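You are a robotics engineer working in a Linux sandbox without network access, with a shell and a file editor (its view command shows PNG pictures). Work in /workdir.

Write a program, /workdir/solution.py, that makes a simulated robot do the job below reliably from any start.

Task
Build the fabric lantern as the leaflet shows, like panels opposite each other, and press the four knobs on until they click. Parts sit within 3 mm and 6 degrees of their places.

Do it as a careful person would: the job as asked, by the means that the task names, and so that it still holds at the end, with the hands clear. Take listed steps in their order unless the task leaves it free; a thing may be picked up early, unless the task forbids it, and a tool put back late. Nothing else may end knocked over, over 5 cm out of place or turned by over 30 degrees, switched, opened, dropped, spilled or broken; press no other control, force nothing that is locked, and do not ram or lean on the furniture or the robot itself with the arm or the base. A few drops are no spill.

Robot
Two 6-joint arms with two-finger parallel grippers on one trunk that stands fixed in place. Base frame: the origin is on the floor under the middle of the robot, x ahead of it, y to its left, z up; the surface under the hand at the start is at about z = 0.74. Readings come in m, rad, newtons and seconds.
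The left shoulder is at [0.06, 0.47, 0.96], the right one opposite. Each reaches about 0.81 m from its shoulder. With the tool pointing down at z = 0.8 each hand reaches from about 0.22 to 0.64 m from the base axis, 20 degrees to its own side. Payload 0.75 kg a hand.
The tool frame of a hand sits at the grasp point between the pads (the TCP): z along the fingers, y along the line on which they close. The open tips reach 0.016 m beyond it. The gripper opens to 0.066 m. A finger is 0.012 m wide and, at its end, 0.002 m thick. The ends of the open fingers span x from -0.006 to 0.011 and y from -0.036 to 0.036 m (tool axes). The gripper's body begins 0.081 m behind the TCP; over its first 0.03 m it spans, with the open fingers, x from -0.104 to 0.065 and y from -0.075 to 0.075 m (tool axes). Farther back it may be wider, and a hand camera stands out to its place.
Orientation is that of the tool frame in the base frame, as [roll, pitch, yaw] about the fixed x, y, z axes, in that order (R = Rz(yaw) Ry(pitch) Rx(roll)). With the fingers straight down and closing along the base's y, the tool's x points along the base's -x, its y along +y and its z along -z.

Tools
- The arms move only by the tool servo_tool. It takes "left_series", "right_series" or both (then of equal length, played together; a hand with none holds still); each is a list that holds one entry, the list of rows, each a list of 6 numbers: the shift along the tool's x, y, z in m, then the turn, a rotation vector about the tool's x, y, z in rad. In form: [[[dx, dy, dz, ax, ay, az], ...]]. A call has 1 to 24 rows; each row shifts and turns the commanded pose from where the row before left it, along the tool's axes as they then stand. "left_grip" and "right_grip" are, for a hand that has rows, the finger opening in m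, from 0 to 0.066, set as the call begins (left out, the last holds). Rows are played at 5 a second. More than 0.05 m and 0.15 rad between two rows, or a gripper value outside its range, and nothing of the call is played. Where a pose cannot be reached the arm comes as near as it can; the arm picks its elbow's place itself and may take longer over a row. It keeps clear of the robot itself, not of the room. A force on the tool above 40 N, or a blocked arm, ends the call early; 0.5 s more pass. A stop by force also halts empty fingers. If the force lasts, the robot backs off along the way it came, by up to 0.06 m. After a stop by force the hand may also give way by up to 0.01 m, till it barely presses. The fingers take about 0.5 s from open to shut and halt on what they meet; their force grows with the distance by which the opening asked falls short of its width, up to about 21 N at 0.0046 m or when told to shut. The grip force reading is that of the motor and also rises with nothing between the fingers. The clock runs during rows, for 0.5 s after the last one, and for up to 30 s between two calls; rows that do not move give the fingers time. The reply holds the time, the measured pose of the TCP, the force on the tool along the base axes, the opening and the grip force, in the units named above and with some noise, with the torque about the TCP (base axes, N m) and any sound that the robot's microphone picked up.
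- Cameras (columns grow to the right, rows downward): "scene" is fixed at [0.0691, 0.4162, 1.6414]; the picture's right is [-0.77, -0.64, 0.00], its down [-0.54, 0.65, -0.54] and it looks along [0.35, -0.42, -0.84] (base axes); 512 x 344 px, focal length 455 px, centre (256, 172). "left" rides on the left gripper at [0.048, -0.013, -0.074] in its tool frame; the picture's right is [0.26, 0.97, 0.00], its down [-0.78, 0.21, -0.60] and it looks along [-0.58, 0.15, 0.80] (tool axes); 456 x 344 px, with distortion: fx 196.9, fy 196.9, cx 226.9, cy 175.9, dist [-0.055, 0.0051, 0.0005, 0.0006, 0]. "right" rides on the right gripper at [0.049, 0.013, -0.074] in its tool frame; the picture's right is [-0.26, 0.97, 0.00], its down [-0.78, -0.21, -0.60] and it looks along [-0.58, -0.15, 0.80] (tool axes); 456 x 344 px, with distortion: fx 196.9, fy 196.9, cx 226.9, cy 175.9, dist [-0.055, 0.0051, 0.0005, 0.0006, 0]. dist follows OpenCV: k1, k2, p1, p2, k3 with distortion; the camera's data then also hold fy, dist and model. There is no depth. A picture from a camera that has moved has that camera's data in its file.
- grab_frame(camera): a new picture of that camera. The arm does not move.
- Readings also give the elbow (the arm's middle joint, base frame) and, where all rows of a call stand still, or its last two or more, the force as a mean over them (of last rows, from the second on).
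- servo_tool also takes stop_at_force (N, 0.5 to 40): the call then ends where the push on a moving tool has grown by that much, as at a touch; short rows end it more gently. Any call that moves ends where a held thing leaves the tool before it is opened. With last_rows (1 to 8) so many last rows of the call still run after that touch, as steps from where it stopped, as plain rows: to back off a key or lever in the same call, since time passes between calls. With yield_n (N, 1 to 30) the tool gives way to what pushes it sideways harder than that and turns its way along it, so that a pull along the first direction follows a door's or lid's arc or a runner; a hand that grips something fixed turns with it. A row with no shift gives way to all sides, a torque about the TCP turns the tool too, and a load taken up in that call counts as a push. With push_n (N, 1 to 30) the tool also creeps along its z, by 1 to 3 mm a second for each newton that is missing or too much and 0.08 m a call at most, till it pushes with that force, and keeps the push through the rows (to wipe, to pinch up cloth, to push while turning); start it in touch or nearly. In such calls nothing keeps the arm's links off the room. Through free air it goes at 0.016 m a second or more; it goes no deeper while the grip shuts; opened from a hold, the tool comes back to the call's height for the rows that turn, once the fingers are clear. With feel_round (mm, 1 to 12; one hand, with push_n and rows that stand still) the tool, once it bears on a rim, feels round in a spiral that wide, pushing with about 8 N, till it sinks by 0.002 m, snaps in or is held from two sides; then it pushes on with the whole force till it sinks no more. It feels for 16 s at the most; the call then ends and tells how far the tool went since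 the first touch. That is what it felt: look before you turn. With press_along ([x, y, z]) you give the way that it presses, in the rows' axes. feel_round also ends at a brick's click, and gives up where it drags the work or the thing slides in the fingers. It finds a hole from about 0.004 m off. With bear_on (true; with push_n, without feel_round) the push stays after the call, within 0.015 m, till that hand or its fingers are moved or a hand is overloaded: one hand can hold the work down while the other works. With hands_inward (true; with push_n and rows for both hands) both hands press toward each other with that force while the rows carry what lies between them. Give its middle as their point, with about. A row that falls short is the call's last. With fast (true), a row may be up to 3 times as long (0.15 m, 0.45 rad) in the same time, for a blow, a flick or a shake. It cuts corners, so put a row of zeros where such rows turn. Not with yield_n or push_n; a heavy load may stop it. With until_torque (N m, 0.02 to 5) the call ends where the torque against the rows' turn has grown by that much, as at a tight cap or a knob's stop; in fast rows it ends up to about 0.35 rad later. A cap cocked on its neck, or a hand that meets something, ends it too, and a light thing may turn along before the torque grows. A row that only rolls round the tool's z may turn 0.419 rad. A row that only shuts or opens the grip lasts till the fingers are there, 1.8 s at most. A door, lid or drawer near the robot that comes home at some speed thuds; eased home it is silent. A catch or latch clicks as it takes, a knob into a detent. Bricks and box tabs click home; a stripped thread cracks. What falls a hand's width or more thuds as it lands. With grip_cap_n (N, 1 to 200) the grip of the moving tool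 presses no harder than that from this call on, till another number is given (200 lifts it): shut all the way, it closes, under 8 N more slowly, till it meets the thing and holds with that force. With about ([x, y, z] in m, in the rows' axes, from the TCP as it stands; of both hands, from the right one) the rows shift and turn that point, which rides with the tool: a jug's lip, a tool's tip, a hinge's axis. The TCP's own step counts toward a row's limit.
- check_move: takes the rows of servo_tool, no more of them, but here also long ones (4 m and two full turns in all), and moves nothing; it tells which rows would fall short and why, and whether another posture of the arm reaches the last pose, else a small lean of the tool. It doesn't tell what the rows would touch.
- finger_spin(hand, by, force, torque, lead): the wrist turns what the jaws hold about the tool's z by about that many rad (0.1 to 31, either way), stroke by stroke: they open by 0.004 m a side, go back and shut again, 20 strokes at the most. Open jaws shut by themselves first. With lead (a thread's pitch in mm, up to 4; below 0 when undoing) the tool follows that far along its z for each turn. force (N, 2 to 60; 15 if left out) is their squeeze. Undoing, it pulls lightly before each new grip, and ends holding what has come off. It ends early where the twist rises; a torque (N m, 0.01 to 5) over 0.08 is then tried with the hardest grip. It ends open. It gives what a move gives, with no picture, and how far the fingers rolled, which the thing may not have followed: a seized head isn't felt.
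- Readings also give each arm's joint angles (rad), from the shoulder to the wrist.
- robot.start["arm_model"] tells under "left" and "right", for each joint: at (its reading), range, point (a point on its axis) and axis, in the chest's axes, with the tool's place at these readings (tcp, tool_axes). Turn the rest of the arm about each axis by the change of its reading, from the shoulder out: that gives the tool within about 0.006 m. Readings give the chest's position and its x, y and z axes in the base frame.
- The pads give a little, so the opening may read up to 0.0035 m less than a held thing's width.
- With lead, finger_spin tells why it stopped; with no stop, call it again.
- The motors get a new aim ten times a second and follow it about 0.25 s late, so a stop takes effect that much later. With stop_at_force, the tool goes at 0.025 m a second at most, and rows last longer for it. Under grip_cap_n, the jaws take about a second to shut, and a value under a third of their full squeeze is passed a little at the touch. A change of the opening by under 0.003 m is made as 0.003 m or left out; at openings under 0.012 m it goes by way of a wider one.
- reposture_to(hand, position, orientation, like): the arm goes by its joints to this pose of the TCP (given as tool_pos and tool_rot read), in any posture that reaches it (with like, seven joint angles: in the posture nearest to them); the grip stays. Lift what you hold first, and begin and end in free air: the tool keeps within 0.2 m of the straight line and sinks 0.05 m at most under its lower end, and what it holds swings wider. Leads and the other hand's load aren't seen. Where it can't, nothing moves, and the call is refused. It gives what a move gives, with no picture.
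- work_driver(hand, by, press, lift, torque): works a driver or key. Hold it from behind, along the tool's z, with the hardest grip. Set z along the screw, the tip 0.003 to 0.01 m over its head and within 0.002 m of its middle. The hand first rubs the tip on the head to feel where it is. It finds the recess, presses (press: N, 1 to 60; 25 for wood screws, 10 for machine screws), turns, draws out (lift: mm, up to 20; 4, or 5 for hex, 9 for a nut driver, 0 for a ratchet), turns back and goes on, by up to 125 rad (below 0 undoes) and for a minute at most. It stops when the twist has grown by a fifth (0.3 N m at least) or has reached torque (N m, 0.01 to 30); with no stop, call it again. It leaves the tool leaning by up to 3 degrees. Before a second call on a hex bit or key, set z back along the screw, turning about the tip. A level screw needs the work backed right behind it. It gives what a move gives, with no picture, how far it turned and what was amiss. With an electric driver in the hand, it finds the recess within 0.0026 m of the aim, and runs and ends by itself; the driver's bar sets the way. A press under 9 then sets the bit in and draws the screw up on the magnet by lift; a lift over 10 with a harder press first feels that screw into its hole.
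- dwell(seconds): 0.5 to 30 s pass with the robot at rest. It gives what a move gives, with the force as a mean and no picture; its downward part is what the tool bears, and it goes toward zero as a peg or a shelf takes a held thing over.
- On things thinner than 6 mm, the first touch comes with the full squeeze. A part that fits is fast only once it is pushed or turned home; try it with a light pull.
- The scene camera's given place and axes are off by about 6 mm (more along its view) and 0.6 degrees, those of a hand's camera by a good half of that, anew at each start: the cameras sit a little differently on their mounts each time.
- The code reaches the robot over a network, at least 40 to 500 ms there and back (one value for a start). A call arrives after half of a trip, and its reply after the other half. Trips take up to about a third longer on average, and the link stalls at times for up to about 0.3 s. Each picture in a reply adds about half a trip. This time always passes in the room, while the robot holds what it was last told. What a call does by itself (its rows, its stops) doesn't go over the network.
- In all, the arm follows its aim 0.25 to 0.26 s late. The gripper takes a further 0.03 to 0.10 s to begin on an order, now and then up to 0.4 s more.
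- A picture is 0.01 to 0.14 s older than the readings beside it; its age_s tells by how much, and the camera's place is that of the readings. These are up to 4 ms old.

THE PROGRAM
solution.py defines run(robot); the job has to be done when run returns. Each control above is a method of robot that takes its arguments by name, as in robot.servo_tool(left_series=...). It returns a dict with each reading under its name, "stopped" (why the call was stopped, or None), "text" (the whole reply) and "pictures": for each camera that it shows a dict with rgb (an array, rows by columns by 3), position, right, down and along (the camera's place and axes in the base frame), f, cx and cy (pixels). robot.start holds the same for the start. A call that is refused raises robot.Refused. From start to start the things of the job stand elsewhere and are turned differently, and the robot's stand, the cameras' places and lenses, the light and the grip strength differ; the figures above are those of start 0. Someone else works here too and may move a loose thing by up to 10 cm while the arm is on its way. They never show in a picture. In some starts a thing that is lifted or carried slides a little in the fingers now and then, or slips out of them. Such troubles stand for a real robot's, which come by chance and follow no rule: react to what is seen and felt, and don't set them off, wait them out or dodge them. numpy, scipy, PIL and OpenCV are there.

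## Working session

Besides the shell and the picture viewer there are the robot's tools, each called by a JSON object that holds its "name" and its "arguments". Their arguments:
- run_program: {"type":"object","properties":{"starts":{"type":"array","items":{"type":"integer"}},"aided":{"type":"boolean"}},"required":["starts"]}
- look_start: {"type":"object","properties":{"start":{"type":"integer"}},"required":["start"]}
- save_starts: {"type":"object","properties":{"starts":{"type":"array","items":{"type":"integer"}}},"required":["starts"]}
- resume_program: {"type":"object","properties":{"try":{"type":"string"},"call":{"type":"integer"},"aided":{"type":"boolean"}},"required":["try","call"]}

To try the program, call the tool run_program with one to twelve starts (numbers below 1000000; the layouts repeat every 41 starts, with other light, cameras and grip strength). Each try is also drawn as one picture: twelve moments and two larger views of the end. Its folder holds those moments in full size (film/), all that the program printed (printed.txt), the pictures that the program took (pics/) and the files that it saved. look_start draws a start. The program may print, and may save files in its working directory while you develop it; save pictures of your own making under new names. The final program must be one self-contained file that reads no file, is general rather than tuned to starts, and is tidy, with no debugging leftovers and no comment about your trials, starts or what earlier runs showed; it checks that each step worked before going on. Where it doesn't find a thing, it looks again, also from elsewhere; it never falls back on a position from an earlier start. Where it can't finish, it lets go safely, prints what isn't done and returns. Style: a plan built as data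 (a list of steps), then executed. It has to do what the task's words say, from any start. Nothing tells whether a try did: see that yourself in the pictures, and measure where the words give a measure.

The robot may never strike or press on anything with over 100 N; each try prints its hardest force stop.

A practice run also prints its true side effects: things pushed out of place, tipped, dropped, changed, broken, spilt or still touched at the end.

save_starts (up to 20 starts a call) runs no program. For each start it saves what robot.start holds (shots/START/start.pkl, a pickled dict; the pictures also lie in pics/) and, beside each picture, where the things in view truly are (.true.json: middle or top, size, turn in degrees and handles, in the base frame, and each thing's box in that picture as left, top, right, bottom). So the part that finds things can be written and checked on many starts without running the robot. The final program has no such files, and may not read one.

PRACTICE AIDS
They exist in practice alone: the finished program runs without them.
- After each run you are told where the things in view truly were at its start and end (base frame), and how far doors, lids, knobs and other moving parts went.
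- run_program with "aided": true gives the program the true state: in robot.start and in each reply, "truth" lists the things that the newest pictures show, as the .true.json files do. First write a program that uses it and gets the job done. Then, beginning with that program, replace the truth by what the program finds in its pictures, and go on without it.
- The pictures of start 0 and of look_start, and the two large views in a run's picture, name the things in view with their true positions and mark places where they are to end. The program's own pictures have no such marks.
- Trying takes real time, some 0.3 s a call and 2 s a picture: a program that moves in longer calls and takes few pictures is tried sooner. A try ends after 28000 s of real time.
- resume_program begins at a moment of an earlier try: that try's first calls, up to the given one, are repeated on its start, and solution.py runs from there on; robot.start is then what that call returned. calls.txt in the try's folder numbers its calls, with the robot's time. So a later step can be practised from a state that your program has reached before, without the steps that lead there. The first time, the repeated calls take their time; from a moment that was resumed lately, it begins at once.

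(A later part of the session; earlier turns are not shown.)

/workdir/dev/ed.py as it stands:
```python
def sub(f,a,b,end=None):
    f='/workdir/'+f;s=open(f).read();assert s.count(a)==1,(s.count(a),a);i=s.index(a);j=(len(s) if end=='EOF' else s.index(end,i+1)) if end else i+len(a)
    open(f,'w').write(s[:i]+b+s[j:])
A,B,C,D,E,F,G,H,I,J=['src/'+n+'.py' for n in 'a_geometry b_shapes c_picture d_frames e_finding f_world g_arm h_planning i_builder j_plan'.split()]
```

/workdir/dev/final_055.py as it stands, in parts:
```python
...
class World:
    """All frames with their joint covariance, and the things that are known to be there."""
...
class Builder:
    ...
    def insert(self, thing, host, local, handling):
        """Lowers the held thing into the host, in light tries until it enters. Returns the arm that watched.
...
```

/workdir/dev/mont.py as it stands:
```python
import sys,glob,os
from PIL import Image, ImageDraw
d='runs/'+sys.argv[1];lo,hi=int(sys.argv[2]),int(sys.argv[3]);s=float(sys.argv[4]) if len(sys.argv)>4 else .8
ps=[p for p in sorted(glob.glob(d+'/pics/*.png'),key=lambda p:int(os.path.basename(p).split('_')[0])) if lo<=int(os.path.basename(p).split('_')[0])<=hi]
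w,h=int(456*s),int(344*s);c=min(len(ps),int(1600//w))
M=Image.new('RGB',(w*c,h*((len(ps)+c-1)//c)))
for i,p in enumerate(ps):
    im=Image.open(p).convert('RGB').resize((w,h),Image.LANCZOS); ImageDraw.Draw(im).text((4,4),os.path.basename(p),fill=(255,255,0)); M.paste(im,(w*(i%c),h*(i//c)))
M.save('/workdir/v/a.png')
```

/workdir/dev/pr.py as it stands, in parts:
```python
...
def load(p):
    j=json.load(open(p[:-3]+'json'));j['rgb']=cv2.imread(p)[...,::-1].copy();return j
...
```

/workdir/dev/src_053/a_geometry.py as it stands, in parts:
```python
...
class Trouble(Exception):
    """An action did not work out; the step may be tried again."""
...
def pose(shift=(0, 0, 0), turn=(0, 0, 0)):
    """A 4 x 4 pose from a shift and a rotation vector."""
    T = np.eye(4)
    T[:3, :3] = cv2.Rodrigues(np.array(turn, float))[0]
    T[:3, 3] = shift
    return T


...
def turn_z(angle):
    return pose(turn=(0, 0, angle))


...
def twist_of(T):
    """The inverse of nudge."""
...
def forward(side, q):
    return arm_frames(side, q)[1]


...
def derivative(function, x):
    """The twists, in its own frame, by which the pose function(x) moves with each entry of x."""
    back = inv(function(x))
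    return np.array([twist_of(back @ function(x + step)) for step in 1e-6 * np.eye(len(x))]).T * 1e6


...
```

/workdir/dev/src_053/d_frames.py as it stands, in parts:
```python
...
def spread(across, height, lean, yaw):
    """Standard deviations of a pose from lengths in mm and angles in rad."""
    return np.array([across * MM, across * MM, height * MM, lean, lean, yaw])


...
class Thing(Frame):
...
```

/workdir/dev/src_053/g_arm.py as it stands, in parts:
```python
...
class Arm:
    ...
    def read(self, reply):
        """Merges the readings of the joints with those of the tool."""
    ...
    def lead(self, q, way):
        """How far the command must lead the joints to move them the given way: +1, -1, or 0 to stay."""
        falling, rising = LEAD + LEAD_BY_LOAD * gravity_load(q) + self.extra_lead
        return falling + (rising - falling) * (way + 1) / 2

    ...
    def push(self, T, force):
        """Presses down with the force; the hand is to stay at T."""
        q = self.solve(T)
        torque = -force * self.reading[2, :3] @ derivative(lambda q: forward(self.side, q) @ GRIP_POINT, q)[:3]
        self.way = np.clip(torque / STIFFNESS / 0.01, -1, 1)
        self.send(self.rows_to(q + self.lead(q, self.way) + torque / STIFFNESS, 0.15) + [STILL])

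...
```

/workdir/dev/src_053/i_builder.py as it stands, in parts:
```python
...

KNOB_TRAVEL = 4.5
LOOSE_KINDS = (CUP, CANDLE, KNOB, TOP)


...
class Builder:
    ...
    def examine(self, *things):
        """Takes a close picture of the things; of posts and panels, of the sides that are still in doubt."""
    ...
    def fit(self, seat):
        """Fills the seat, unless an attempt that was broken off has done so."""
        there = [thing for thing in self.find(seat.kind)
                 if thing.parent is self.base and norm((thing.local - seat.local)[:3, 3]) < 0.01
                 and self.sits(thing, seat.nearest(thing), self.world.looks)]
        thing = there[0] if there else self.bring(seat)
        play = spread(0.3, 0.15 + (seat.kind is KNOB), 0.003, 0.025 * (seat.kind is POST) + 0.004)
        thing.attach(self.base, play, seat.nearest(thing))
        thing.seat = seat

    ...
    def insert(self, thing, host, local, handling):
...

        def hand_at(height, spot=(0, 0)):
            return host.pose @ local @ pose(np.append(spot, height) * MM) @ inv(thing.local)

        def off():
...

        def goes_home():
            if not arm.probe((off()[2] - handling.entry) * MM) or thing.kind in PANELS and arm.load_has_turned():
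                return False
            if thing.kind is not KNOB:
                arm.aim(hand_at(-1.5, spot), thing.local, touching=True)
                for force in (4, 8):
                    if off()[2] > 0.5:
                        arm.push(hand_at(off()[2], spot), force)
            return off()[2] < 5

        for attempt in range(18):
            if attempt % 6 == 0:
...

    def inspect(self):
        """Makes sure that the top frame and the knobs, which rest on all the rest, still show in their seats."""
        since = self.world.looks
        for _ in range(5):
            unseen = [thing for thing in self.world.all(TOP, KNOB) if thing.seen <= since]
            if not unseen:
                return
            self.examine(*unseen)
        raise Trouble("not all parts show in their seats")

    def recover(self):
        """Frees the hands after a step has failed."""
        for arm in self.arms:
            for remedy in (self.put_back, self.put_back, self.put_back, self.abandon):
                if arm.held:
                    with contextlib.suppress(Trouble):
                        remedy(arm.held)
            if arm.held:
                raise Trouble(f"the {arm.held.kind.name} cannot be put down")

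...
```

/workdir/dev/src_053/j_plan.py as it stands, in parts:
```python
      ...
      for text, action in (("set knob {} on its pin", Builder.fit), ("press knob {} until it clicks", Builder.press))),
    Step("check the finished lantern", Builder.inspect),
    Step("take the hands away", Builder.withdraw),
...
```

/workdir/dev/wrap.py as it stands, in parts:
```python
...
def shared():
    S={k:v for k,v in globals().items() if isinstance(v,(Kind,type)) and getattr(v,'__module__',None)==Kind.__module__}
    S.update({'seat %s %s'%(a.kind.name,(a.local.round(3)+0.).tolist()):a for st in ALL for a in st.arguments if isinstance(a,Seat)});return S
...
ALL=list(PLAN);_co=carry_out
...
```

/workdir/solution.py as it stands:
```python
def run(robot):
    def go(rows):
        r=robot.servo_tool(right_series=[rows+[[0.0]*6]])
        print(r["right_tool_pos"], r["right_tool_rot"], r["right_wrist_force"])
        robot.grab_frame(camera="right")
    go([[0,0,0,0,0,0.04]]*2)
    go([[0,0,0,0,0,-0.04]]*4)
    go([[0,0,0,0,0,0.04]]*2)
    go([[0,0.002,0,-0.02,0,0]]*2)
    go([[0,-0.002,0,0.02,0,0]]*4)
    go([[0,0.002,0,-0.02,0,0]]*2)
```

{"name": "resume_program", "arguments": {"try": "055_start293", "call": 354}}

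```text
start 293: the program ran to its end; ended at 684 s after 12 calls; force stops 0; side effects: lantern panel3 is still touched; picture: runs/058_start293/film.png
truly, at the start (base frame, m): lantern base middle [0.474, -0.084, 0.752], turned -94.0 degrees; brass candle cup middle [0.346, -0.135, 0.75], turned -128.0 degrees; battery candle middle [0.42, 0.041, 0.769], turned -103.0 degrees; grooved post middle [0.571, 0.307, 0.835], turned -169.0 degrees; red lantern panel middle [0.528, -0.25, 0.815], turned -34.0 degrees; grooved post middle [0.581, 0.256, 0.835], turned 101.0 degrees; cream lantern panel middle [0.505, -0.284, 0.815], turned -34.0 degrees; grooved post middle [0.59, 0.205, 0.835], turned 101.0 degrees; red lantern panel middle [0.478, -0.324, 0.815], turned -34.0 degrees; grooved post middle [0.6, 0.154, 0.835], turned -169.0 degrees; cream lantern panel middle [0.447, -0.369, 0.815], turned -34.0 degrees; lantern top frame middle [0.394, 0.205, 0.768], turned -145.0 degrees; red knob middle [0.281, -0.051, 0.749], turned -16.0 degrees; red knob middle [0.472, 0.055, 0.749], turned -171.0 degrees; red knob middle [0.554, 0.017, 0.749], turned 1.0 degrees; red knob middle [0.607, -0.058, 0.749], turned -129.0 degrees
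truly, at the end (base frame, m): lantern base middle [0.297, -0.065, 0.752], turned -66.0 degrees; brass candle cup middle [0.297, -0.064, 0.767], turned -129.0 degrees; battery candle middle [0.297, -0.064, 0.79], turned 45.0 degrees; grooved post middle [0.323, 0.002, 0.835], turned -157.0 degrees; red lantern panel middle [0.277, -0.018, 0.833], turned 23.0 degrees; grooved post middle [0.229, -0.039, 0.836], turned -67.0 degrees; cream lantern panel middle [0.505, -0.284, 0.815], turned -34.0 degrees; grooved post middle [0.27, -0.131, 0.836], turned 24.0 degrees; red lantern panel middle [0.318, -0.11, 0.833], turned 24.0 degrees; grooved post middle [0.363, -0.09, 0.835], turned 113.0 degrees; cream lantern panel middle [0.25, -0.086, 0.834], turned 114.0 degrees; lantern top frame middle [0.394, 0.205, 0.768], turned -145.0 degrees; red knob middle [0.472, 0.055, 0.749], turned -171.0 degrees; red knob middle [0.554, 0.017, 0.749], turned 1.0 degrees; red knob middle [0.607, -0.058, 0.749], turned -129.0 degrees; panel block middle [0.49, -0.306, 0.752], turned -124.0 degrees
[0.244, -0.0758, 0.9149] [-3.124, 0.021, -1.218] [0.4, 1.4, 8.1]
[0.2449, -0.0769, 0.914] [-3.128, 0.019, -1.095] [-0.7, 3.7, 9.0]
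[0.2455, -0.0785, 0.9086] [-3.134, 0.009, -1.155] [-0.3, 0.1, 2.4]
[0.2431, -0.0817, 0.9072] [3.113, 0.0, -1.157] [-2.2, -5.4, 0.6]
[0.2475, -0.0782, 0.9065] [-3.114, -0.001, -1.155] [2.6, 6.8, 6.0]
[0.2448, -0.0796, 0.9065] [-3.135, 0.004, -1.154] [-0.7, 0.4, 1.6]
```

```bash
cd /workdir; python dev/mont.py 058_start293 398 430 1.1
```

```text
(no output)
```

View /workdir/v/a.png

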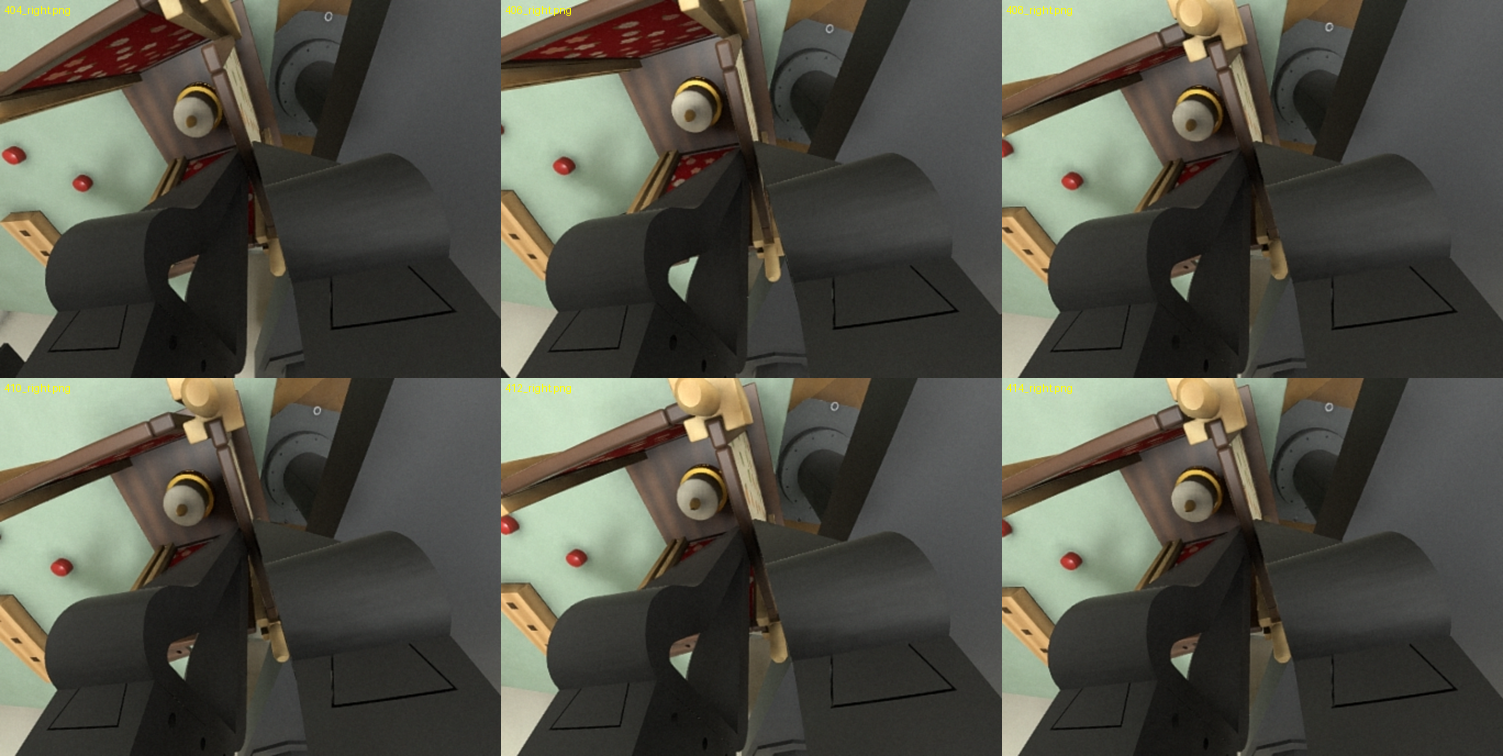

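```bash
cd /workdir; cp dev/final_055.py solution.py; cat dev/build.sh; ls dev; cat dev/wrap*.py 2>/dev/null | head -150; ls runs/043_start227 | head -40
```

```text
#!/bin/sh
# build.sh [final | python snippet to append]
cd /workdir
if [ "$1" = final ]; then cat src/*.py | grep -v 'self.last = ' > solution.py; else { cat src/*.py; } | sed 's/Builder\.\([a-z_]*\)\([,)]\)/(lambda *a: Builder.\1(*a))\2/' > solution.py; cat dev/wrap.py >> solution.py; echo "$1" >> solution.py; fi
python -c "import solution" && wc -l solution.py
aim.py
aim2.py
aim3.py
aim4.py
att.py
bench.sh
bias.py
build.sh
c252.py
c252b.py
cal1.pkl
cal1.py
cal2.py
cal3.py
collect.py
colour.py
crops.py
d1.py
d2.py
d3.py
d4.py
d5.py
d6.py
d7.py
dims.py
e1.py
e10.py
e11.py
e2.py
e3.py
e4.py
e5.py
e6.py
e7.py
e8.py
e9.py
ed.py
edges.pkl
ends.py
exact.py
fab.py
fall.py
fin.py
final_042.py
final_052.py
final_055.py
fing.pkl
fing.py
fnd.py
fnd2.py
fnd3.py
gr2.py
gr3.py
gr4.py
gr5.py
groove.py
inj.py
ins.sh
k2.py
kin.py
kinsim.py
lag.py
lag2.py
ld.py
lg.sh
mont.py
moved.py
mv.py
ov.py
pecks.py
plot.py
post_test.py
pr.py
q1.py
q10.py
q11.py
q12.py
q13.py
q14.py
q15.py
q16.py
q17.py
q18.py
q2.py
q3.py
q4.py
q5.py
q6.py
q7.py
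q8.py
q9.py
res_drop.py
rg.py
rig1.py
rig2.py
rig3.py
rightmap.py
rp.py
s.sh
sheet.py
slide.py
src_027
src_029
src_030
src_032
src_033
src_038
src_039
src_046
src_052
src_053
sum.sh
t1.py
t2.py
t3.py
t4.py
tools.py
tr.py
truth.py
vis0.py
wrap.py
x20.py


# ==== dev wrapper ====
import pickle,sys,time,os,traceback
np.set_printoptions(suppress=True,linewidth=220,precision=1)
D=dict(t=0,n=0,depth=0,rec=[],b=None,pic=0,moves=[],truth=[]);FITS=[]
def log(*a): print('%6.1f c%d'%(D['t'],D['n']),' '*D['depth'],*a,flush=True)
def strip(o): return {k:({h:{a:b for a,b in d.items() if a!='rgb'} for h,d in v.items()} if k=='pictures' and v else v) for k,v in o.items()}
class Rec:
    def __init__(s,robot): s.r=robot;s.start=robot.start;s.Refused=robot.Refused;D['rec'].append(('start',{},robot.start))
    def __getattr__(s,n):
        def f(**k):
            o=getattr(s.r,n)(**k);D['n']+=1;D['t']=o.get('t',D['t']);D['rec'].append((n,k,strip(o)));D['last']=o
            if o.get('truth'): D['truth']=o['truth']
            for line in o['text'].split('\n'):
                if any(x in line.lower() for x in('click','thud','sound','out of reach','stopped','heard','microphone','left the')): log('TEXT',line[:260])
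            if o.get('stopped'): log('STOPPED',o['stopped'])
            return o
        return f
def short(x):
    if isinstance(x,Thing): return x.kind.name+str((x.middle*1e3).round())
    if isinstance(x,Carry): return '%s %s cost %.1f lean %.0f goal %s'%(short(x.thing),x.arm.name,x.cost,180-np.degrees(tilt(x.grasp)),(x.goal.pose[:3,3]*1e3).round())
    if isinstance(x,(Arm,Kind)): return x.name
    if isinstance(x,Seat): return x.kind.name+str(x.local[:3,3]*1e3)
    if isinstance(x,(int,float,str,bool)): return str(x)
    return ''
def trace(c,*names):
    for n in names:
        if not hasattr(c,n): continue
        def mk(n,f,static):
            def g(*a,**k):
                log('>'+n,*[short(x) for x in a]);D['depth']+=1
                try: return f(*a,**k)
                finally: D['depth']-=1
            return staticmethod(g) if static else g
        setattr(c,n,mk(n,getattr(c,n),isinstance(c.__dict__[n],staticmethod)))
def after(c,n):
    def deco(h):
        f=getattr(c,n)
        setattr(c,n,lambda *a,**k:h(f,*a,**k))
    return deco
def offs():
    if 'ins' not in D: return ''
    th,base,local=D['ins'];return 'OFF %s'%(twist_of(inv(base.pose@local)@th.pose)*1e3)
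@after(Builder,'__init__')
def _(f,s,*a): D['b']=s;f(s,*a)
@after(Builder,'insert')
def _(f,s,th,base,local,*a,**k): D['ins']=th,base,local;return f(s,th,base,local,*a,**k)
@after(Builder,'place')
def _(f,s,*a):
    try: return f(s,*a)
    finally: D.pop('ins',0)
@after(Matcher,'refine')
def _(f,s,*a):
    m=f(s,*a);s.all.append((m,s.last));return m
@after(Matcher,'fit')
def _(f,s,*a,**k):
    s.all=[];m=f(s,*a,**k)
    if m: o,ok=next(l for x,l in s.all if x is m);FITS.append((s.kind,m,o,ok*o.weights.sum()/o.weights>.6,s.picture.project(apply(m.pose,o.points))))
    return m
def overlay(rgb,fits,s=2):
    im=cv2.resize((255*(rgb[...,::-1]/255.)**.75).astype('u1'),None,fx=s,fy=s,interpolation=cv2.INTER_CUBIC)
    for k,m,o,f,px in fits:
        for u,ok,mat in zip(px,f,o.materials):
            cv2.circle(im,tuple(int(round(x)) for x in((u+.5)*s-.5)),1,((255,255,0) if mat==LIGHT else (0,255,0)) if ok else (255,0,255),-1)
        cv2.putText(im,'%s %.2f'%(k.name[:3],m.quality),tuple(int(x) for x in px.mean(0)*s),0,.45,(0,255,255))
    return im
@after(World,'track')
def _(f,s,arm,p,th):
    n=len(FITS);f(s,arm,p,th)
    if FITS[n:]:
        best=max(FITS[n:],key=lambda x:x[1].quality);D['shown'].append(best)
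        D['q'].append('%s%s%s:%s'%('*'*bool(th.holder),th.kind.name[:3] if 'rack' not in th.kind.name else 'RK','' if th.seen==s.looks else '!','/'.join('%.0f'%(100*x[1].quality) for x in FITS[n:])))
@after(World,'admit')
def _(f,s,*a):
    n=len(s.things);r=f(s,*a)
    if r: log('FOUND',short(s.things[n]),'tilt %.0f'%np.degrees(tilt(s.things[n].pose)));D['shown'].append(FITS[-1])
    return r
@after(Arm,'see')
def _(f,s,d):
    FITS.clear();D['q']=[];D['shown']=[];f(s,d)
    log('look',s.name[0],offs(),' '.join(D['q']))
    if not D.get('quiet'): cv2.imwrite('o%04d%s.jpg'%(D['n'],s.name[0]),overlay(d['rgb'],D['shown']),[1,88])
@after(Builder,'look_at_load')
def _(f,s,*a):
    f(s,*a)
    if 'ins' in D: log('again',offs(),*D['q'][-2:])
@after(Arm,'send')
def _(f,s,rows,**k):
    q0=s.q
    try: f(s,rows,**k)
    finally:
        o=D['last'];log('move',s.name[0],len(rows),(s.hand.pose@GRIP_POINT)[:3,3]*1e3,'F',np.array(o[s.name+'_wrist_force']),'open %.1f'%(s.opening*1e3),offs() if s.held else '')
@after(Arm,'drive')
def _(f,s,corners,pace,learning,**k):
    st=([s.q]+list(corners))[-2];f(s,corners,pace,learning,**k)
    D['moves'].append((s.side,st,corners[-1],s.command,s.q,learning==0,pace,s.held and s.held.kind.name,D['n'],s.way,learning))
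trace(Builder,'scan','examine','survey','seize','let_go','set_aside','put_back','carry_over','bring_base','clear_work_space','fit','insert','press','withdraw','post_watcher')
trace(Arm,'park','push','take_command','drop');trace(World,'forget')
def shared():
    S={k:v for k,v in globals().items() if isinstance(v,(Kind,type)) and getattr(v,'__module__',None)==Kind.__module__}
    S.update({'seat %s %s'%(a.kind.name,(a.local.round(3)+0.).tolist()):a for st in ALL for a in st.arguments if isinstance(a,Seat)});return S
def dump(b,name):
    ids={id(v):k for k,v in shared().items()};ids[id(b.world.templates)]='templates'
    class P(pickle.Pickler):
        def persistent_id(s,o):
            if isinstance(o,Rec): return 'robot'
            if isinstance(o,np.ndarray) and o.dtype==np.float32 and o.size>1e5: return 'none'
            return ids.get(id(o))
    P(open(name,'wb')).dump(b)
def undump(name,robot):
    S=shared();S.update(robot=robot,none=None,templates=World().templates)
    class U(pickle.Unpickler):
        def persistent_load(s,k): return S[k]
    D['b']=U(open(name,'rb')).load();return D['b']
ALL=list(PLAN);_co=carry_out
def carry_out(b,step):
    log('=====',step.text);dump(b,'ck%d.pkl'%D['n']);return _co(b,step)
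def resume(runname,call,first,last=None):
    i=lambda t:next(k for k,s in enumerate(ALL) if t in s.text)
    PLAN[:]=ALL[i(first):i(last)+1]+ALL[-1:] if last else ALL[i(first):]
    def init(s,r): s.__dict__=undump('/workdir/runs/%s/ck%d.pkl'%(runname,call),r).__dict__;D['b']=s;D['n']=call
    Builder.__init__=init
_run=run
def run(robot):
    out=sys.stdout;sys.stdout=open('log.txt','w');t=time.time()
    try: _run(Rec(robot))
    except Exception: traceback.print_exc(file=sys.stdout)
    finally:
        log('real %.0f cpu %.0f'%(time.time()-t,time.process_time()));pickle.dump((D['rec'],D['moves']),open('rec2.pkl','wb'));sys.stdout=out
LIMIT=[3000]
@after(Arm,'call')
def _(f,s,*a,**k):
    if D['t']>LIMIT[0]: raise RuntimeError('time cap')
    return f(s,*a,**k)
calls.txt
ck122.pkl
ck137.pkl
ck165.pkl
ck194.pkl
ck2.pkl
ck238.pkl
ck264.pkl
ck293.pkl
ck319.pkl
ck349.pkl
ck381.pkl
ck39.pkl
ck406.pkl
ck430.pkl
ck442.pkl
ck465.pkl
ck476.pkl
ck498.pkl
ck511.pkl
ck534.pkl
ck545.pkl
ck549.pkl
ck56.pkl
ck95.pkl
film
film.png
log.txt
o0000l.jpg
o0000r.jpg
o0004r.jpg
o0006l.jpg
o0008l.jpg
o0010r.jpg
o0012r.jpg
o0014r.jpg
o0016l.jpg
o0018l.jpg
o0020r.jpg
o0023l.jpg
```

```bash
cd /workdir; dev/build.sh '' >/dev/null; cp solution.py /tmp/devsol.py; cp dev/final_055.py solution.py; cat > dev/seated.py <<'EOF'
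import sys,glob,os,re,importlib.util,pickletools
import numpy as np
sys.path.insert(0,'/tmp')
import devsol as S, pickle
T=S.World().templates
sh=S.shared();sh.update(robot=None,none=None,templates=T)
class U(pickle.Unpickler):
    def persistent_load(s,k): return sh[k]
    def find_class(s,m,n):
        try: return super().find_class(m,n)
        except Exception: return getattr(S,n)
for d in sorted(glob.glob('runs/0[34][038]_start*')):
    cks=sorted(glob.glob(d+'/ck*.pkl'),key=lambda p:int(re.findall(r'ck(\d+)',p)[0]))
    if len(cks)<20: continue
    out=[];
    try:
      for i,c in enumerate(cks):
        b=U(open(c,'rb')).load()
        for t in b.world.things:
            if t.seat and t.misses>=1: out.append((i,t.kind.name[:4],round(t.misses,1)))
        if i==len(cks)-1: age=[(t.kind.name[:1],b.world.looks-t.seen) for t in b.world.things if t.seat and t.kind in (S.POST,*S.PANELS)]
        if i==13: age13=[(t.kind.name[:1],b.world.looks-t.seen) for t in b.world.things if t.seat and t.kind in (S.POST,*S.PANELS)]
    except Exception as e: print(d,'err',e);continue
    f=lambda a:' '.join('%s%d'%x for x in sorted(a))
    print(d[5:],out,'| top:',f(age13),'| end:',f(age))
EOF
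OMP_NUM_THREADS=1 python dev/seated.py 2>&1 | cut -c1-230
```

```text
033_start136 [(14, 'cand', 2.0), (15, 'cand', 2.0), (16, 'cand', 2.2), (17, 'cand', 2.2), (18, 'cand', 2.2), (19, 'cand', 2.2), (20, 'cand', 2.2), (21, 'cand', 2.2), (22, 'cand', 2.2), (23, 'cand', 2.2)] | top: c0 c0 p0 p0 p3 p4 r
033_start138 [] | top: c0 c0 p0 p0 p1 p1 r0 r0 | end: c0 c3 p0 p2 p3 p28 r2 r30
033_start139 [] | top: c0 c0 p0 p0 p3 p4 r0 r10 | end: c12 c35 p2 p3 p3 p14 r3 r29
033_start140 [] | top: c3 c5 p0 p0 p3 p7 r1 r3 | end: c0 c0 p0 p1 p10 p13 r5 r11
033_start141 [(14, 'cand', 1.5), (15, 'cand', 1.5), (19, 'cand', 1.0), (20, 'cand', 1.0), (21, 'cand', 1.0), (22, 'cand', 1.0), (23, 'cand', 1.0)] | top: c0 c0 p0 p0 p0 p3 r0 r1 | end: c4 c12 p2 p2 p4 p5 r3 r4
033_start142 [(13, 'cand', 1.5)] | top: c1 c7 p1 p1 p1 p17 r7 r8 | end: c3 c30 p1 p3 p3 p10 r2 r3
033_start143 [(14, 'cand', 1.5)] | top: c0 c0 p0 p0 p3 p16 r0 r1 | end: c4 c33 p0 p4 p4 p32 r4 r12
033_start145 [(14, 'cand', 1.5)] | top: c0 c0 p0 p0 p3 p4 r0 r0 | end: c0 c1 p0 p2 p2 p13 r12 r45
033_start146 [] | top: c1 c7 p0 p1 p1 p5 r3 r7 | end: c2 c16 p0 p0 p15 p23 r0 r43
033_start147 [] | top: c0 c0 p0 p0 p0 p1 r0 r4 | end: c5 c48 p0 p2 p4 p22 r4 r46
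033_start148 [] | top: c4 c12 p0 p0 p1 p2 r1 r12 | end: c11 c48 p3 p3 p4 p6 r3 r4
038_start190 [] | top: c0 c0 p0 p0 p0 p1 r0 r1 | end: c0 c20 p0 p0 p2 p20 r3 r36
038_start191 [] | top: c3 c6 p0 p0 p3 p6 r3 r6 | end: c2 c20 p0 p2 p12 p18 r4 r29
038_start192 [] | top: c0 c0 p0 p0 p1 p13 r0 r0 | end: c0 c26 p6 p12 p18 p21 r6 r29
038_start195 [(13, 'cand', 2.0)] | top: c3 c9 p1 p1 p1 p9 r3 r7 | end: c0 c29 p0 p9 p10 p19 r10 r30
038_start197 [(13, 'cand', 1.5), (14, 'cand', 1.5), (15, 'cand', 1.5), (16, 'cand', 1.5), (17, 'cand', 1.5), (18, 'cand', 1.5), (19, 'cand', 1.5), (20, 'cand', 1.5)] | top: c3 c5 p1 p1 p1 p5 r1 r3 | end: c1 c13 p1 p1 p3 p29 r3 r6
038_start198 [] | top: c0 c0 p0 p0 p0 p4 r0 r4 | end: c9 c15 p1 p8 p11 p12 r11 r14
038_start199 [] | top: c0 c8 p0 p0 p3 p3 r1 r8 | end: c0 c15 p3 p3 p4 p22 r3 r32
038_start201 [] | top: c0 c7 p0 p0 p3 p3 r1 r5 | end: c1 c27 p1 p2 p20 p28 r2 r28
038_start202 [] | top: c1 c3 p0 p0 p1 p1 r3 r7 | end: c1 c3 p0 p1 p14 p20 r4 r43
038_start203 [(13, 'cand', 2.0), (14, 'cand', 2.0)] | top: c3 c7 p0 p1 p3 p10 r7 r7 | end: c16 c50 p0 p1 p13 p24 r16 r34
038_start204 [(13, 'cand', 1.5), (14, 'cand', 1.5)] | top: c1 c5 p0 p1 p1 p7 r1 r7 | end: c3 c36 p0 p2 p13 p19 r3 r30
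040_start1005 [(7, 'cup', 1.0), (8, 'cup', 1.0), (14, 'cand', 1.5), (15, 'cand', 1.5)] | top: c0 c0 p0 p0 p1 p11 r0 r0 | end: c0 c13 p0 p11 p13 p19 r3 r36
040_start200 [(14, 'cand', 1.5), (15, 'cand', 1.5), (16, 'cand', 1.5), (17, 'cand', 1.5), (18, 'cand', 1.5), (19, 'cand', 1.5), (20, 'cand', 1.5)] | top: c0 c0 p0 p0 p1 p10 r0 r0 | end: c0 c12 p0 p11 p12 p12 r11 r29
040_start205 [(14, 'cand', 1.5)] | top: c0 c0 p0 p0 p0 p3 r0 r0 | end: c3 c40 p0 p2 p3 p33 r4 r41
040_start206 [] | top: c3 c5 p1 p3 p3 p7 r3 r7 | end: c1 c30 p1 p1 p19 p29 r5 r33
040_start207 [] | top: c0 c0 p0 p0 p0 p1 r0 r0 | end: c5 c18 p1 p1 p4 p4 r1 r4
040_start208 [(14, 'cand', 1.5), (15, 'cand', 1.5)] | top: c0 c0 p0 p0 p3 p10 r0 r1 | end: c52 c52 p3 p12 p13 p31 r3 r13
040_start209 [] | top: c3 c7 p0 p1 p3 p6 r1 r11 | end: c0 c5 p0 p0 p4 p5 r3 r4
040_start210 [(14, 'cand', 2.0)] | top: c0 c0 p0 p0 p0 p3 r0 r0 | end: c0 c4 p0 p0 p0 p0 r4 r27
040_start211 [] | top: c2 c3 p0 p1 p1 p7 r3 r7 | end: c3 c12 p0 p0 p0 p3 r0 r13
040_start212 [] | top: c3 c3 p0 p0 p1 p1 r1 r5 | end: c3 c17 p1 p2 p3 p17 r2 r19
040_start213 [] | top: c0 c0 p0 p0 p3 p4 r0 r4 | end: c36 c42 p2 p3 p4 p5 r3 r36
040_start214 [] | top: c0 c0 p0 p0 p0 p0 r0 r0 | end: c1 c2 p1 p2 p2 p13 r3 r4
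043_start227 [] | top: c0 c0 p0 p0 p3 p4 r0 r0 | end: c12 c19 p2 p11 p12 p12 r11 r29
043_start228 [] | top: c3 c10 p0 p1 p1 p5 r1 r3 | end: c1 c4 p1 p1 p10 p19 r10 r54
043_start233 [] | top: c0 c0 p0 p0 p1 p10 r0 r1 | end: c14 c40 p10 p12 p19 p35 r37 r42
043_start234 [(13, 'cand', 1.5)] | top: c0 c3 p0 p0 p1 p10 r7 r11 | end: c0 c26 p0 p1 p1 p1 r2 r28
043_start236 [(14, 'cand', 2.5)] | top: c0 c0 p0 p0 p1 p4 r0 r4 | end: c12 c20 p0 p1 p8 p10 r21 r36
043_start237 [(23, 'cand', 1.0)] | top: c0 c0 p0 p0 p3 p4 r0 r4 | end: c3 c11 p2 p2 p3 p3 r3 r4
```

```bash
cd /workdir; cat > dev/deep.py <<'EOF'
import glob,re
import numpy as np
fin=[];noclick=[]
for f in sorted(glob.glob('runs/0[345]*/log.txt')):
    L=open(f).read().split('\n');step='';
    for i,l in enumerate(L):
        if '=====' in l: step=l.split('=====')[1]
        if 'press' in step and '>examine' in l: noclick.append((f,step))
        if 'panel' in step and ' move ' in l and 'OFF' in l:
            z=float(re.findall(r'-?[\d.]+(?:e[-+]\d+)?',l.split('OFF')[1])[2])
            nxt=L[i+1]
            if z<120 and '>push' not in nxt:
                if 'let_go' in nxt: fin.append(z)
                elif z>-5 and ' move ' in nxt and 'OFF' in nxt: print(f[5:19],step[:22],l[:150]); 
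print(len(fin),np.percentile(fin,[0,5,50,95,99,100]));print(noclick)
EOF
python dev/deep.py | tail -20 | cut -c1-260; cat dev/pr.py | head -40
```

```text
038_start201/l  slide cream panel 1 i  657.1 c369     move r 3 [241.8 -86.7 899.8] F [ 0.8 -0.9 11.4] open 3.8 OFF [-0.6 -0.8  6.2  0.1 -2.8 -1.5]
043_start228/l  slide cream panel 1 i  724.3 c405     move r 3 [317.7 -92.  899.1] F [ 3.8  5.5 14.4] open 3.8 OFF [-0.7 -2.2  5.4 -4.6  1.3 -5. ]
043_start228/l  slide cream panel 1 i  750.2 c423     move r 3 [316.1 -93.4 898.9] F [ 3.9  5.7 13.5] open 3.8 OFF [-0.8  0.6  5.3 -1.6  0.3  1.4]
277 [-0.8  -0.4   0.2   0.7   1.88  4.6 ]
[('runs/031_start23/log.txt', ' press knob 3 until it clicks'), ('runs/031_start38/log.txt', ' press knob 3 until it clicks'), ('runs/033_start146/log.txt', ' press knob 3 until it clicks')]
# picture-only replay of the first pictures of any run
import glob,json,pickle,sys,os
for _f in sorted(glob.glob(os.environ.get('SRC','/workdir/src')+'/*.py')): exec(compile(open(_f).read(),_f,'exec'))
np.set_printoptions(suppress=True,precision=2,linewidth=200)
def load(p):
    j=json.load(open(p[:-3]+'json'));j['rgb']=cv2.imread(p)[...,::-1].copy();return j
def pics(run): return sorted(glob.glob('/workdir/runs/%s/pics/*t.png'%run),key=lambda p:int(p.split('/')[-1].split('_')[0]))
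Arm.take_command=lambda a:None;cur=['start']
def replay(run,n,hook=None):
    class R: start=pickle.load(open('/workdir/runs/%s/rec2.pkl'%run,'rb'))[0][0][2] if os.path.exists('/workdir/runs/%s/rec2.pkl'%run) else pickle.load(open('/workdir/shots/%s/start.pkl'%run.split('start')[1],'rb'))
    ps=pics(run)
    for p in ps[:2]: R.start['pictures'][p.split('_')[-1][:-4]]=load(p)
    b=Builder(R);A={a.name:a for a in b.arms}
    for p in ps[2:n]:
        j=load(p);a=A[p.split('_')[-1][:-4]];cur[0]=p.split('/')[-1];a.reading=camera_reading(j)@inv(a.mount);a.see(j)
        if hook and hook(b,a): break
    return b
```

```bash
cd /workdir; cat > /tmp/e.py <<'EOF'
exec(open('dev/ed.py').read())
sub(I,'''KNOB_TRAVEL = 4.5
''','''KNOB_TRAVEL = 4.5
ROCKING = (0.08, -0.08, 0.12, -0.12)
''')
sub(I,'''        def hand_at(height, spot=(0, 0)):
            return host.pose @ local @ pose(np.append(spot, height) * MM) @ inv(thing.local)
''','''        def hand_at(height, spot=(0, 0), turn=0):
            return host.pose @ local @ pose(np.append(spot, height) * MM) @ turn_z(turn) @ inv(thing.local)
''')
sub(I,'''        def goes_home():
''','''        def rock_free():
            """A panel's edge that has run down a groove's lip wedges the posts apart; rocked, it snaps in."""
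            for swing in ROCKING:
                if 5 <= off()[2] < 60:
                    for turn in (swing, 0):
                        arm.push(hand_at(off()[2], spot, turn), 8)

        def goes_home():
''')
sub(I,'''                        arm.push(hand_at(off()[2], spot), force)
''','''                        arm.push(hand_at(off()[2], spot), force)
            if thing.kind in PANELS and host.kind is BASE:
                rock_free()
''')
sub(I,'''    def inspect(self):''','''    def inspect(self, *kinds):
        """Makes sure that built-in parts still show in their seats: those of these kinds, and any that was missed."""
        since = self.world.looks
        for _ in range(5):
            unseen = [thing for thing in self.world.all(POST, *PANELS, TOP, KNOB)
                      if thing.seat and thing.seen <= since and (thing.kind in kinds or thing.misses >= 2)]
            if not unseen:
                return
            self.examine(*unseen)
        raise Trouble(f"a {unseen[0].kind.name} no longer shows in its seat")

''','    def recover(self):')
sub(I,'''        """Fills the seat, unless an attempt that was broken off has done so."""
''','''        """Fills the seat, unless an attempt that was broken off has done so."""
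        self.inspect()
''')
sub(J,'''Builder.inspect),''','''Builder.inspect, [TOP, KNOB]),''')
EOF
python /tmp/e.py; diff -r src dev/src_053; dev/build.sh '' >/dev/null; cp solution.py /tmp/devsol.py
cat > dev/phantom.py <<'EOF'
import sys,glob,os,re,json,pickle,cv2
import numpy as np
sys.path.insert(0,'/tmp')
import devsol as S
S.D['quiet']=1;S.log=lambda *a:None;S.Thing.close_looks=0;S.World.lost_at={}
sh=S.shared();sh.update(robot=None,none=None,templates=S.World().templates)
class U(pickle.Unpickler):
    def persistent_load(s,k): return sh[k]
def load(p):
    j=json.load(open(p[:-3]+'json'));j['rgb']=cv2.imread(p)[...,::-1].copy();return j
for run in sys.argv[1:]:
    d='runs/'+run
    rec=pickle.load(open(d+'/rec2.pkl','rb'))[0]
    ps=sorted(glob.glob(d+'/pics/*t.png'),key=lambda p:int(p.split('/')[-1].split('_')[0]))[2:]
    grabs=[i for i,r in enumerate(rec) if r[0]=='grab_frame'];assert len(grabs)==len(ps),(len(grabs),len(ps))
    cks=sorted(int(re.findall(r'ck(\d+)',p)[0]) for p in glob.glob(d+'/ck*.pkl'))
    for during,ph in ((7,8),(9,10),(10,11),(11,12)):
        b=U(open(d+'/ck%d.pkl'%cks[during],'rb')).load();A={a.name:a for a in b.arms}
        seat=S.ALL[ph].arguments[0]
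        t=b.world.add(seat.kind,b.base,seat.local,S.spread(0.3,0.15,0.003,0.004));t.seat=seat;t.identified=True;t.sightings=5
        out=[]
        for g,p in zip(grabs,ps):
            if cks[during]<g<=cks[during+1]:
                j=load(p);a=A[p.split('_')[-1][:-4]]
                last=next(rec[k][2] for k in range(g,0,-1) if rec[k][0]=='servo_tool')
                for x in b.arms: x.read(last)
                a.see(j);out.append('S' if t.seen==b.world.looks else '%g'%round(t.misses,1))
        print(run,S.ALL[ph].text[:20],' '.join(out),flush=True)
EOF
(OMP_NUM_THREADS=1 python dev/phantom.py 043_start227 043_start228 043_start233 & OMP_NUM_THREADS=1 python dev/phantom.py 040_start205 040_start208 038_start201; wait) 2>&1 | sort
cat src/*.py | grep -v 'self.last = ' > solution.py; cat >> solution.py <<'EOF'


def run(robot):
    class R:
        Refused=robot.Refused
        start=dict(robot.start)
        def __getattr__(s,n): return getattr(robot,n)
    r=R(); r.start["pictures"]={c:robot.grab_frame(camera=c)["pictures"][c] for c in ("left","right")}
    world=World(); arms=[Arm(r,world,n) for n in ("left","right")]; arm=arms[1]
    q=arm.q
    torque=-8*arm.reading[2,:3]@derivative(lambda q: forward(arm.side,q)@GRIP_POINT,q)[:3]
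    arm.way=np.clip(torque/STIFFNESS/0.01,-1,1); arm.command=q+arm.lead(q,arm.way)+torque/STIFFNESS
    T0=arm.hand.pose
    for swing in ROCKING:
        for turn in (swing,0):
            P=pose(T0[:3,3])
            arm.push(up((arm.hand.pose-T0)[2,3])@P@turn_z(turn)@inv(P)@T0,8)
            print(turn,np.round((arm.hand.pose-T0)[:3,3]/MM,1),np.round(twist_of(inv(T0)@arm.hand.pose)[3:],3))
            robot.grab_frame(camera="right")
EOF
```

```text
diff -r src/i_builder.py dev/src_053/i_builder.py
6d5
< ROCKING = (0.08, -0.08, 0.12, -0.12)
363d361
<         self.inspect()
447,448c445,446
<         def hand_at(height, spot=(0, 0), turn=0):
<             return host.pose @ local @ pose(np.append(spot, height) * MM) @ turn_z(turn) @ inv(thing.local)
---
>         def hand_at(height, spot=(0, 0)):
>             return host.pose @ local @ pose(np.append(spot, height) * MM) @ inv(thing.local)
462,468d459
<         def rock_free():
<             """A panel's edge that has run down a groove's lip wedges the posts apart; rocked, it snaps in."""
<             for swing in ROCKING:
<                 if 5 <= off()[2] < 60:
<                     for turn in (swing, 0):
<                         arm.push(hand_at(off()[2], spot, turn), 8)
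< 
477,478d467
<             if thing.kind in PANELS and host.kind is BASE:
<                 rock_free()
499,500c488,489
<     def inspect(self, *kinds):
<         """Makes sure that built-in parts still show in their seats: those of these kinds, and any that was missed."""
---
>     def inspect(self):
>         """Makes sure that the top frame and the knobs, which rest on all the rest, still show in their seats."""
503,504c492
<             unseen = [thing for thing in self.world.all(POST, *PANELS, TOP, KNOB)
<                       if thing.seat and thing.seen <= since and (thing.kind in kinds or thing.misses >= 2)]
---
>             unseen = [thing for thing in self.world.all(TOP, KNOB) if thing.seen <= since]
508c496
<         raise Trouble(f"a {unseen[0].kind.name} no longer shows in its seat")
---
>         raise Trouble("not all parts show in their seats")
diff -r src/j_plan.py dev/src_053/j_plan.py
21c21
<     Step("check the finished lantern", Builder.inspect, [TOP, KNOB]),
---
>     Step("check the finished lantern", Builder.inspect),
                                         ~^^^^^
                                 ^^^^^^^^^^^^^^^^^
                              ~^^^^^^^^^^
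    FITS.clear();D['q']=[];D['shown']=[];f(s,d)
    a.see(j);out.append('S' if t.seen==b.world.looks else '%g'%round(t.misses,1))
    self.picture = Picture(data, self.table_colour)
    setattr(c,n,lambda *a,**k:h(f,*a,**k))
    ~~~~~^^^
  File "/tmp/devsol.py", line 1291, in see
  File "/tmp/devsol.py", line 2354, in <lambda>
  File "/tmp/devsol.py", line 2395, in _
  File "/workdir/dev/phantom.py", line 27, in <module>
040_start205 slide cream panel 1  0 0 0.2 0.2 0.4 0.4 0.6 0.6 0.8 0.8 1 1.2 1.2 3.2
040_start205 slide cream panel 2  0 0 0 2 2 4 4 6 6 8 10 10 12
040_start205 slide red panel 2 in 0 2 4 6 8 10 12 14 14.5 16.5
040_start205 stand post 4 in its  0 2 4 6 8 10 12
040_start208 slide cream panel 1  0 0 2 2 2.2 2.2 2.4 2.6 2.6 4.6
040_start208 slide cream panel 2  0 0 2 2 4 4 6 8 8 10
040_start208 slide red panel 2 in 0 0 2 2 4 4 6 8 8 10
040_start208 stand post 4 in its  0 2 4 6 8 10 12
043_start227 slide cream panel 1  0 S 0.2 0.7 0.9 S 0.2 0.4 0.9 2.9
043_start227 slide cream panel 2  0 0 2 2 4 4 6 8 8 10
043_start227 slide red panel 2 in 0 0 2 2 4 4 6 8 8 10
043_start227 stand post 4 in its  0 0 2 2 4 4 6 6 8 8 10 10 12
043_start228 slide cream panel 1  0 0 0.2 0.2 0.7 0.7 1.2 1.7 1.7 2.2 2.2 2.7 2.7 3.2 3.7 3.7 4.2 4.2 4.7 4.7 5.2 5.7 5.7 S
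043_start228 slide cream panel 2  0 0 0 0 0 0 0 0 0 0 0 0 0 0 0 0 0 0 0 0 0 0 0 0 0 0 0 0 S S
043_start228 slide red panel 2 in 0 0 2 2.5 4.5 4.7 6.7 7.2 7.7 8.2 8.7 9.2 9.7 S S
043_start228 stand post 4 in its  0 0 0 0 S 0 0.2 0.2 S 0.2 S S
043_start233 slide cream panel 1  0 0 0.2 0.2 0.4 0.4 0.6 0.6 0.8 0.8 1 1.2 1.2 1.7
043_start233 slide cream panel 2  0 0 2 2 4 4 6 8 8 10
043_start233 slide red panel 2 in 0 0 2 2 4 4 6 8 8 10
043_start233 stand post 4 in its  0 0 0 2 2 4 4 6
AttributeError: 'Arm' object has no attribute 'table_colour'
Traceback (most recent call last):
```

{"name": "resume_program", "arguments": {"try": "055_start293", "call": 354}}

```text
start 293: the program ran to its end; ended at 691 s after 18 calls; force stops 0; side effects: lantern panel3 is still touched; picture: runs/059_start293/film.png
truly, at the start (base frame, m): lantern base middle [0.474, -0.084, 0.752], turned -94.0 degrees; brass candle cup middle [0.346, -0.135, 0.75], turned -128.0 degrees; battery candle middle [0.42, 0.041, 0.769], turned -103.0 degrees; grooved post middle [0.571, 0.307, 0.835], turned -169.0 degrees; red lantern panel middle [0.528, -0.25, 0.815], turned -34.0 degrees; grooved post middle [0.581, 0.256, 0.835], turned 101.0 degrees; cream lantern panel middle [0.505, -0.284, 0.815], turned -34.0 degrees; grooved post middle [0.59, 0.205, 0.835], turned 101.0 degrees; red lantern panel middle [0.478, -0.324, 0.815], turned -34.0 degrees; grooved post middle [0.6, 0.154, 0.835], turned -169.0 degrees; cream lantern panel middle [0.447, -0.369, 0.815], turned -34.0 degrees; lantern top frame middle [0.394, 0.205, 0.768], turned -145.0 degrees; red knob middle [0.281, -0.051, 0.749], turned -16.0 degrees; red knob middle [0.472, 0.055, 0.749], turned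 -171.0 degrees; red knob middle [0.554, 0.017, 0.749], turned 1.0 degrees; red knob middle [0.607, -0.058, 0.749], turned -129.0 degrees
truly, at the end (base frame, m): lantern base middle [0.297, -0.065, 0.752], turned -66.0 degrees; brass candle cup middle [0.297, -0.064, 0.767], turned -129.0 degrees; battery candle middle [0.297, -0.064, 0.79], turned 45.0 degrees; grooved post middle [0.323, 0.002, 0.835], turned -156.0 degrees; red lantern panel middle [0.277, -0.019, 0.833], turned 24.0 degrees; grooved post middle [0.231, -0.039, 0.835], turned -66.0 degrees; cream lantern panel middle [0.505, -0.284, 0.815], turned -34.0 degrees; grooved post middle [0.271, -0.131, 0.836], turned 24.0 degrees; red lantern panel middle [0.318, -0.11, 0.833], turned 24.0 degrees; grooved post middle [0.363, -0.09, 0.835], turned 114.0 degrees; cream lantern panel middle [0.251, -0.086, 0.833], turned 113.0 degrees; lantern top frame middle [0.394, 0.205, 0.768], turned -145.0 degrees; red knob middle [0.472, 0.055, 0.749], turned -171.0 degrees; red knob middle [0.554, 0.017, 0.749], turned 1.0 degrees; red knob middle [0.607, -0.058, 0.749], turned -129.0 degrees; panel block middle [0.49, -0.306, 0.752], turned -124.0 degrees
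0.08 [ 0.  -1.3 -2.9] [-0.009  0.007 -0.064]
0 [ 1.8 -2.9 -8.5] [-0.009  0.011 -0.006]
-0.08 [ 3.1 -2.6 -8.7] [-0.001  0.013  0.067]
0 [ 3.4 -2.3 -8.8] [-0.     0.009  0.008]
0.12 [ 2.9 -2.6 -8.8] [-0.006  0.006 -0.091]
0 [ 3.1 -2.6 -8.9] [-0.005  0.006 -0.004]
-0.12 [ 2.2 -2.6 -9.2] [-0.001  0.013  0.103]
0 [ 2.8 -2.5 -9.2] [-0.001  0.012  0.015]
```

```bash
cd /workdir; dev/build.sh final; cp solution.py dev/final_060.py; cp -r src dev/src_060; awk 'length>120' solution.py | wc -l; python -m pyflakes solution.py 2>/dev/null | head
```

```text
2313 solution.py
0
```

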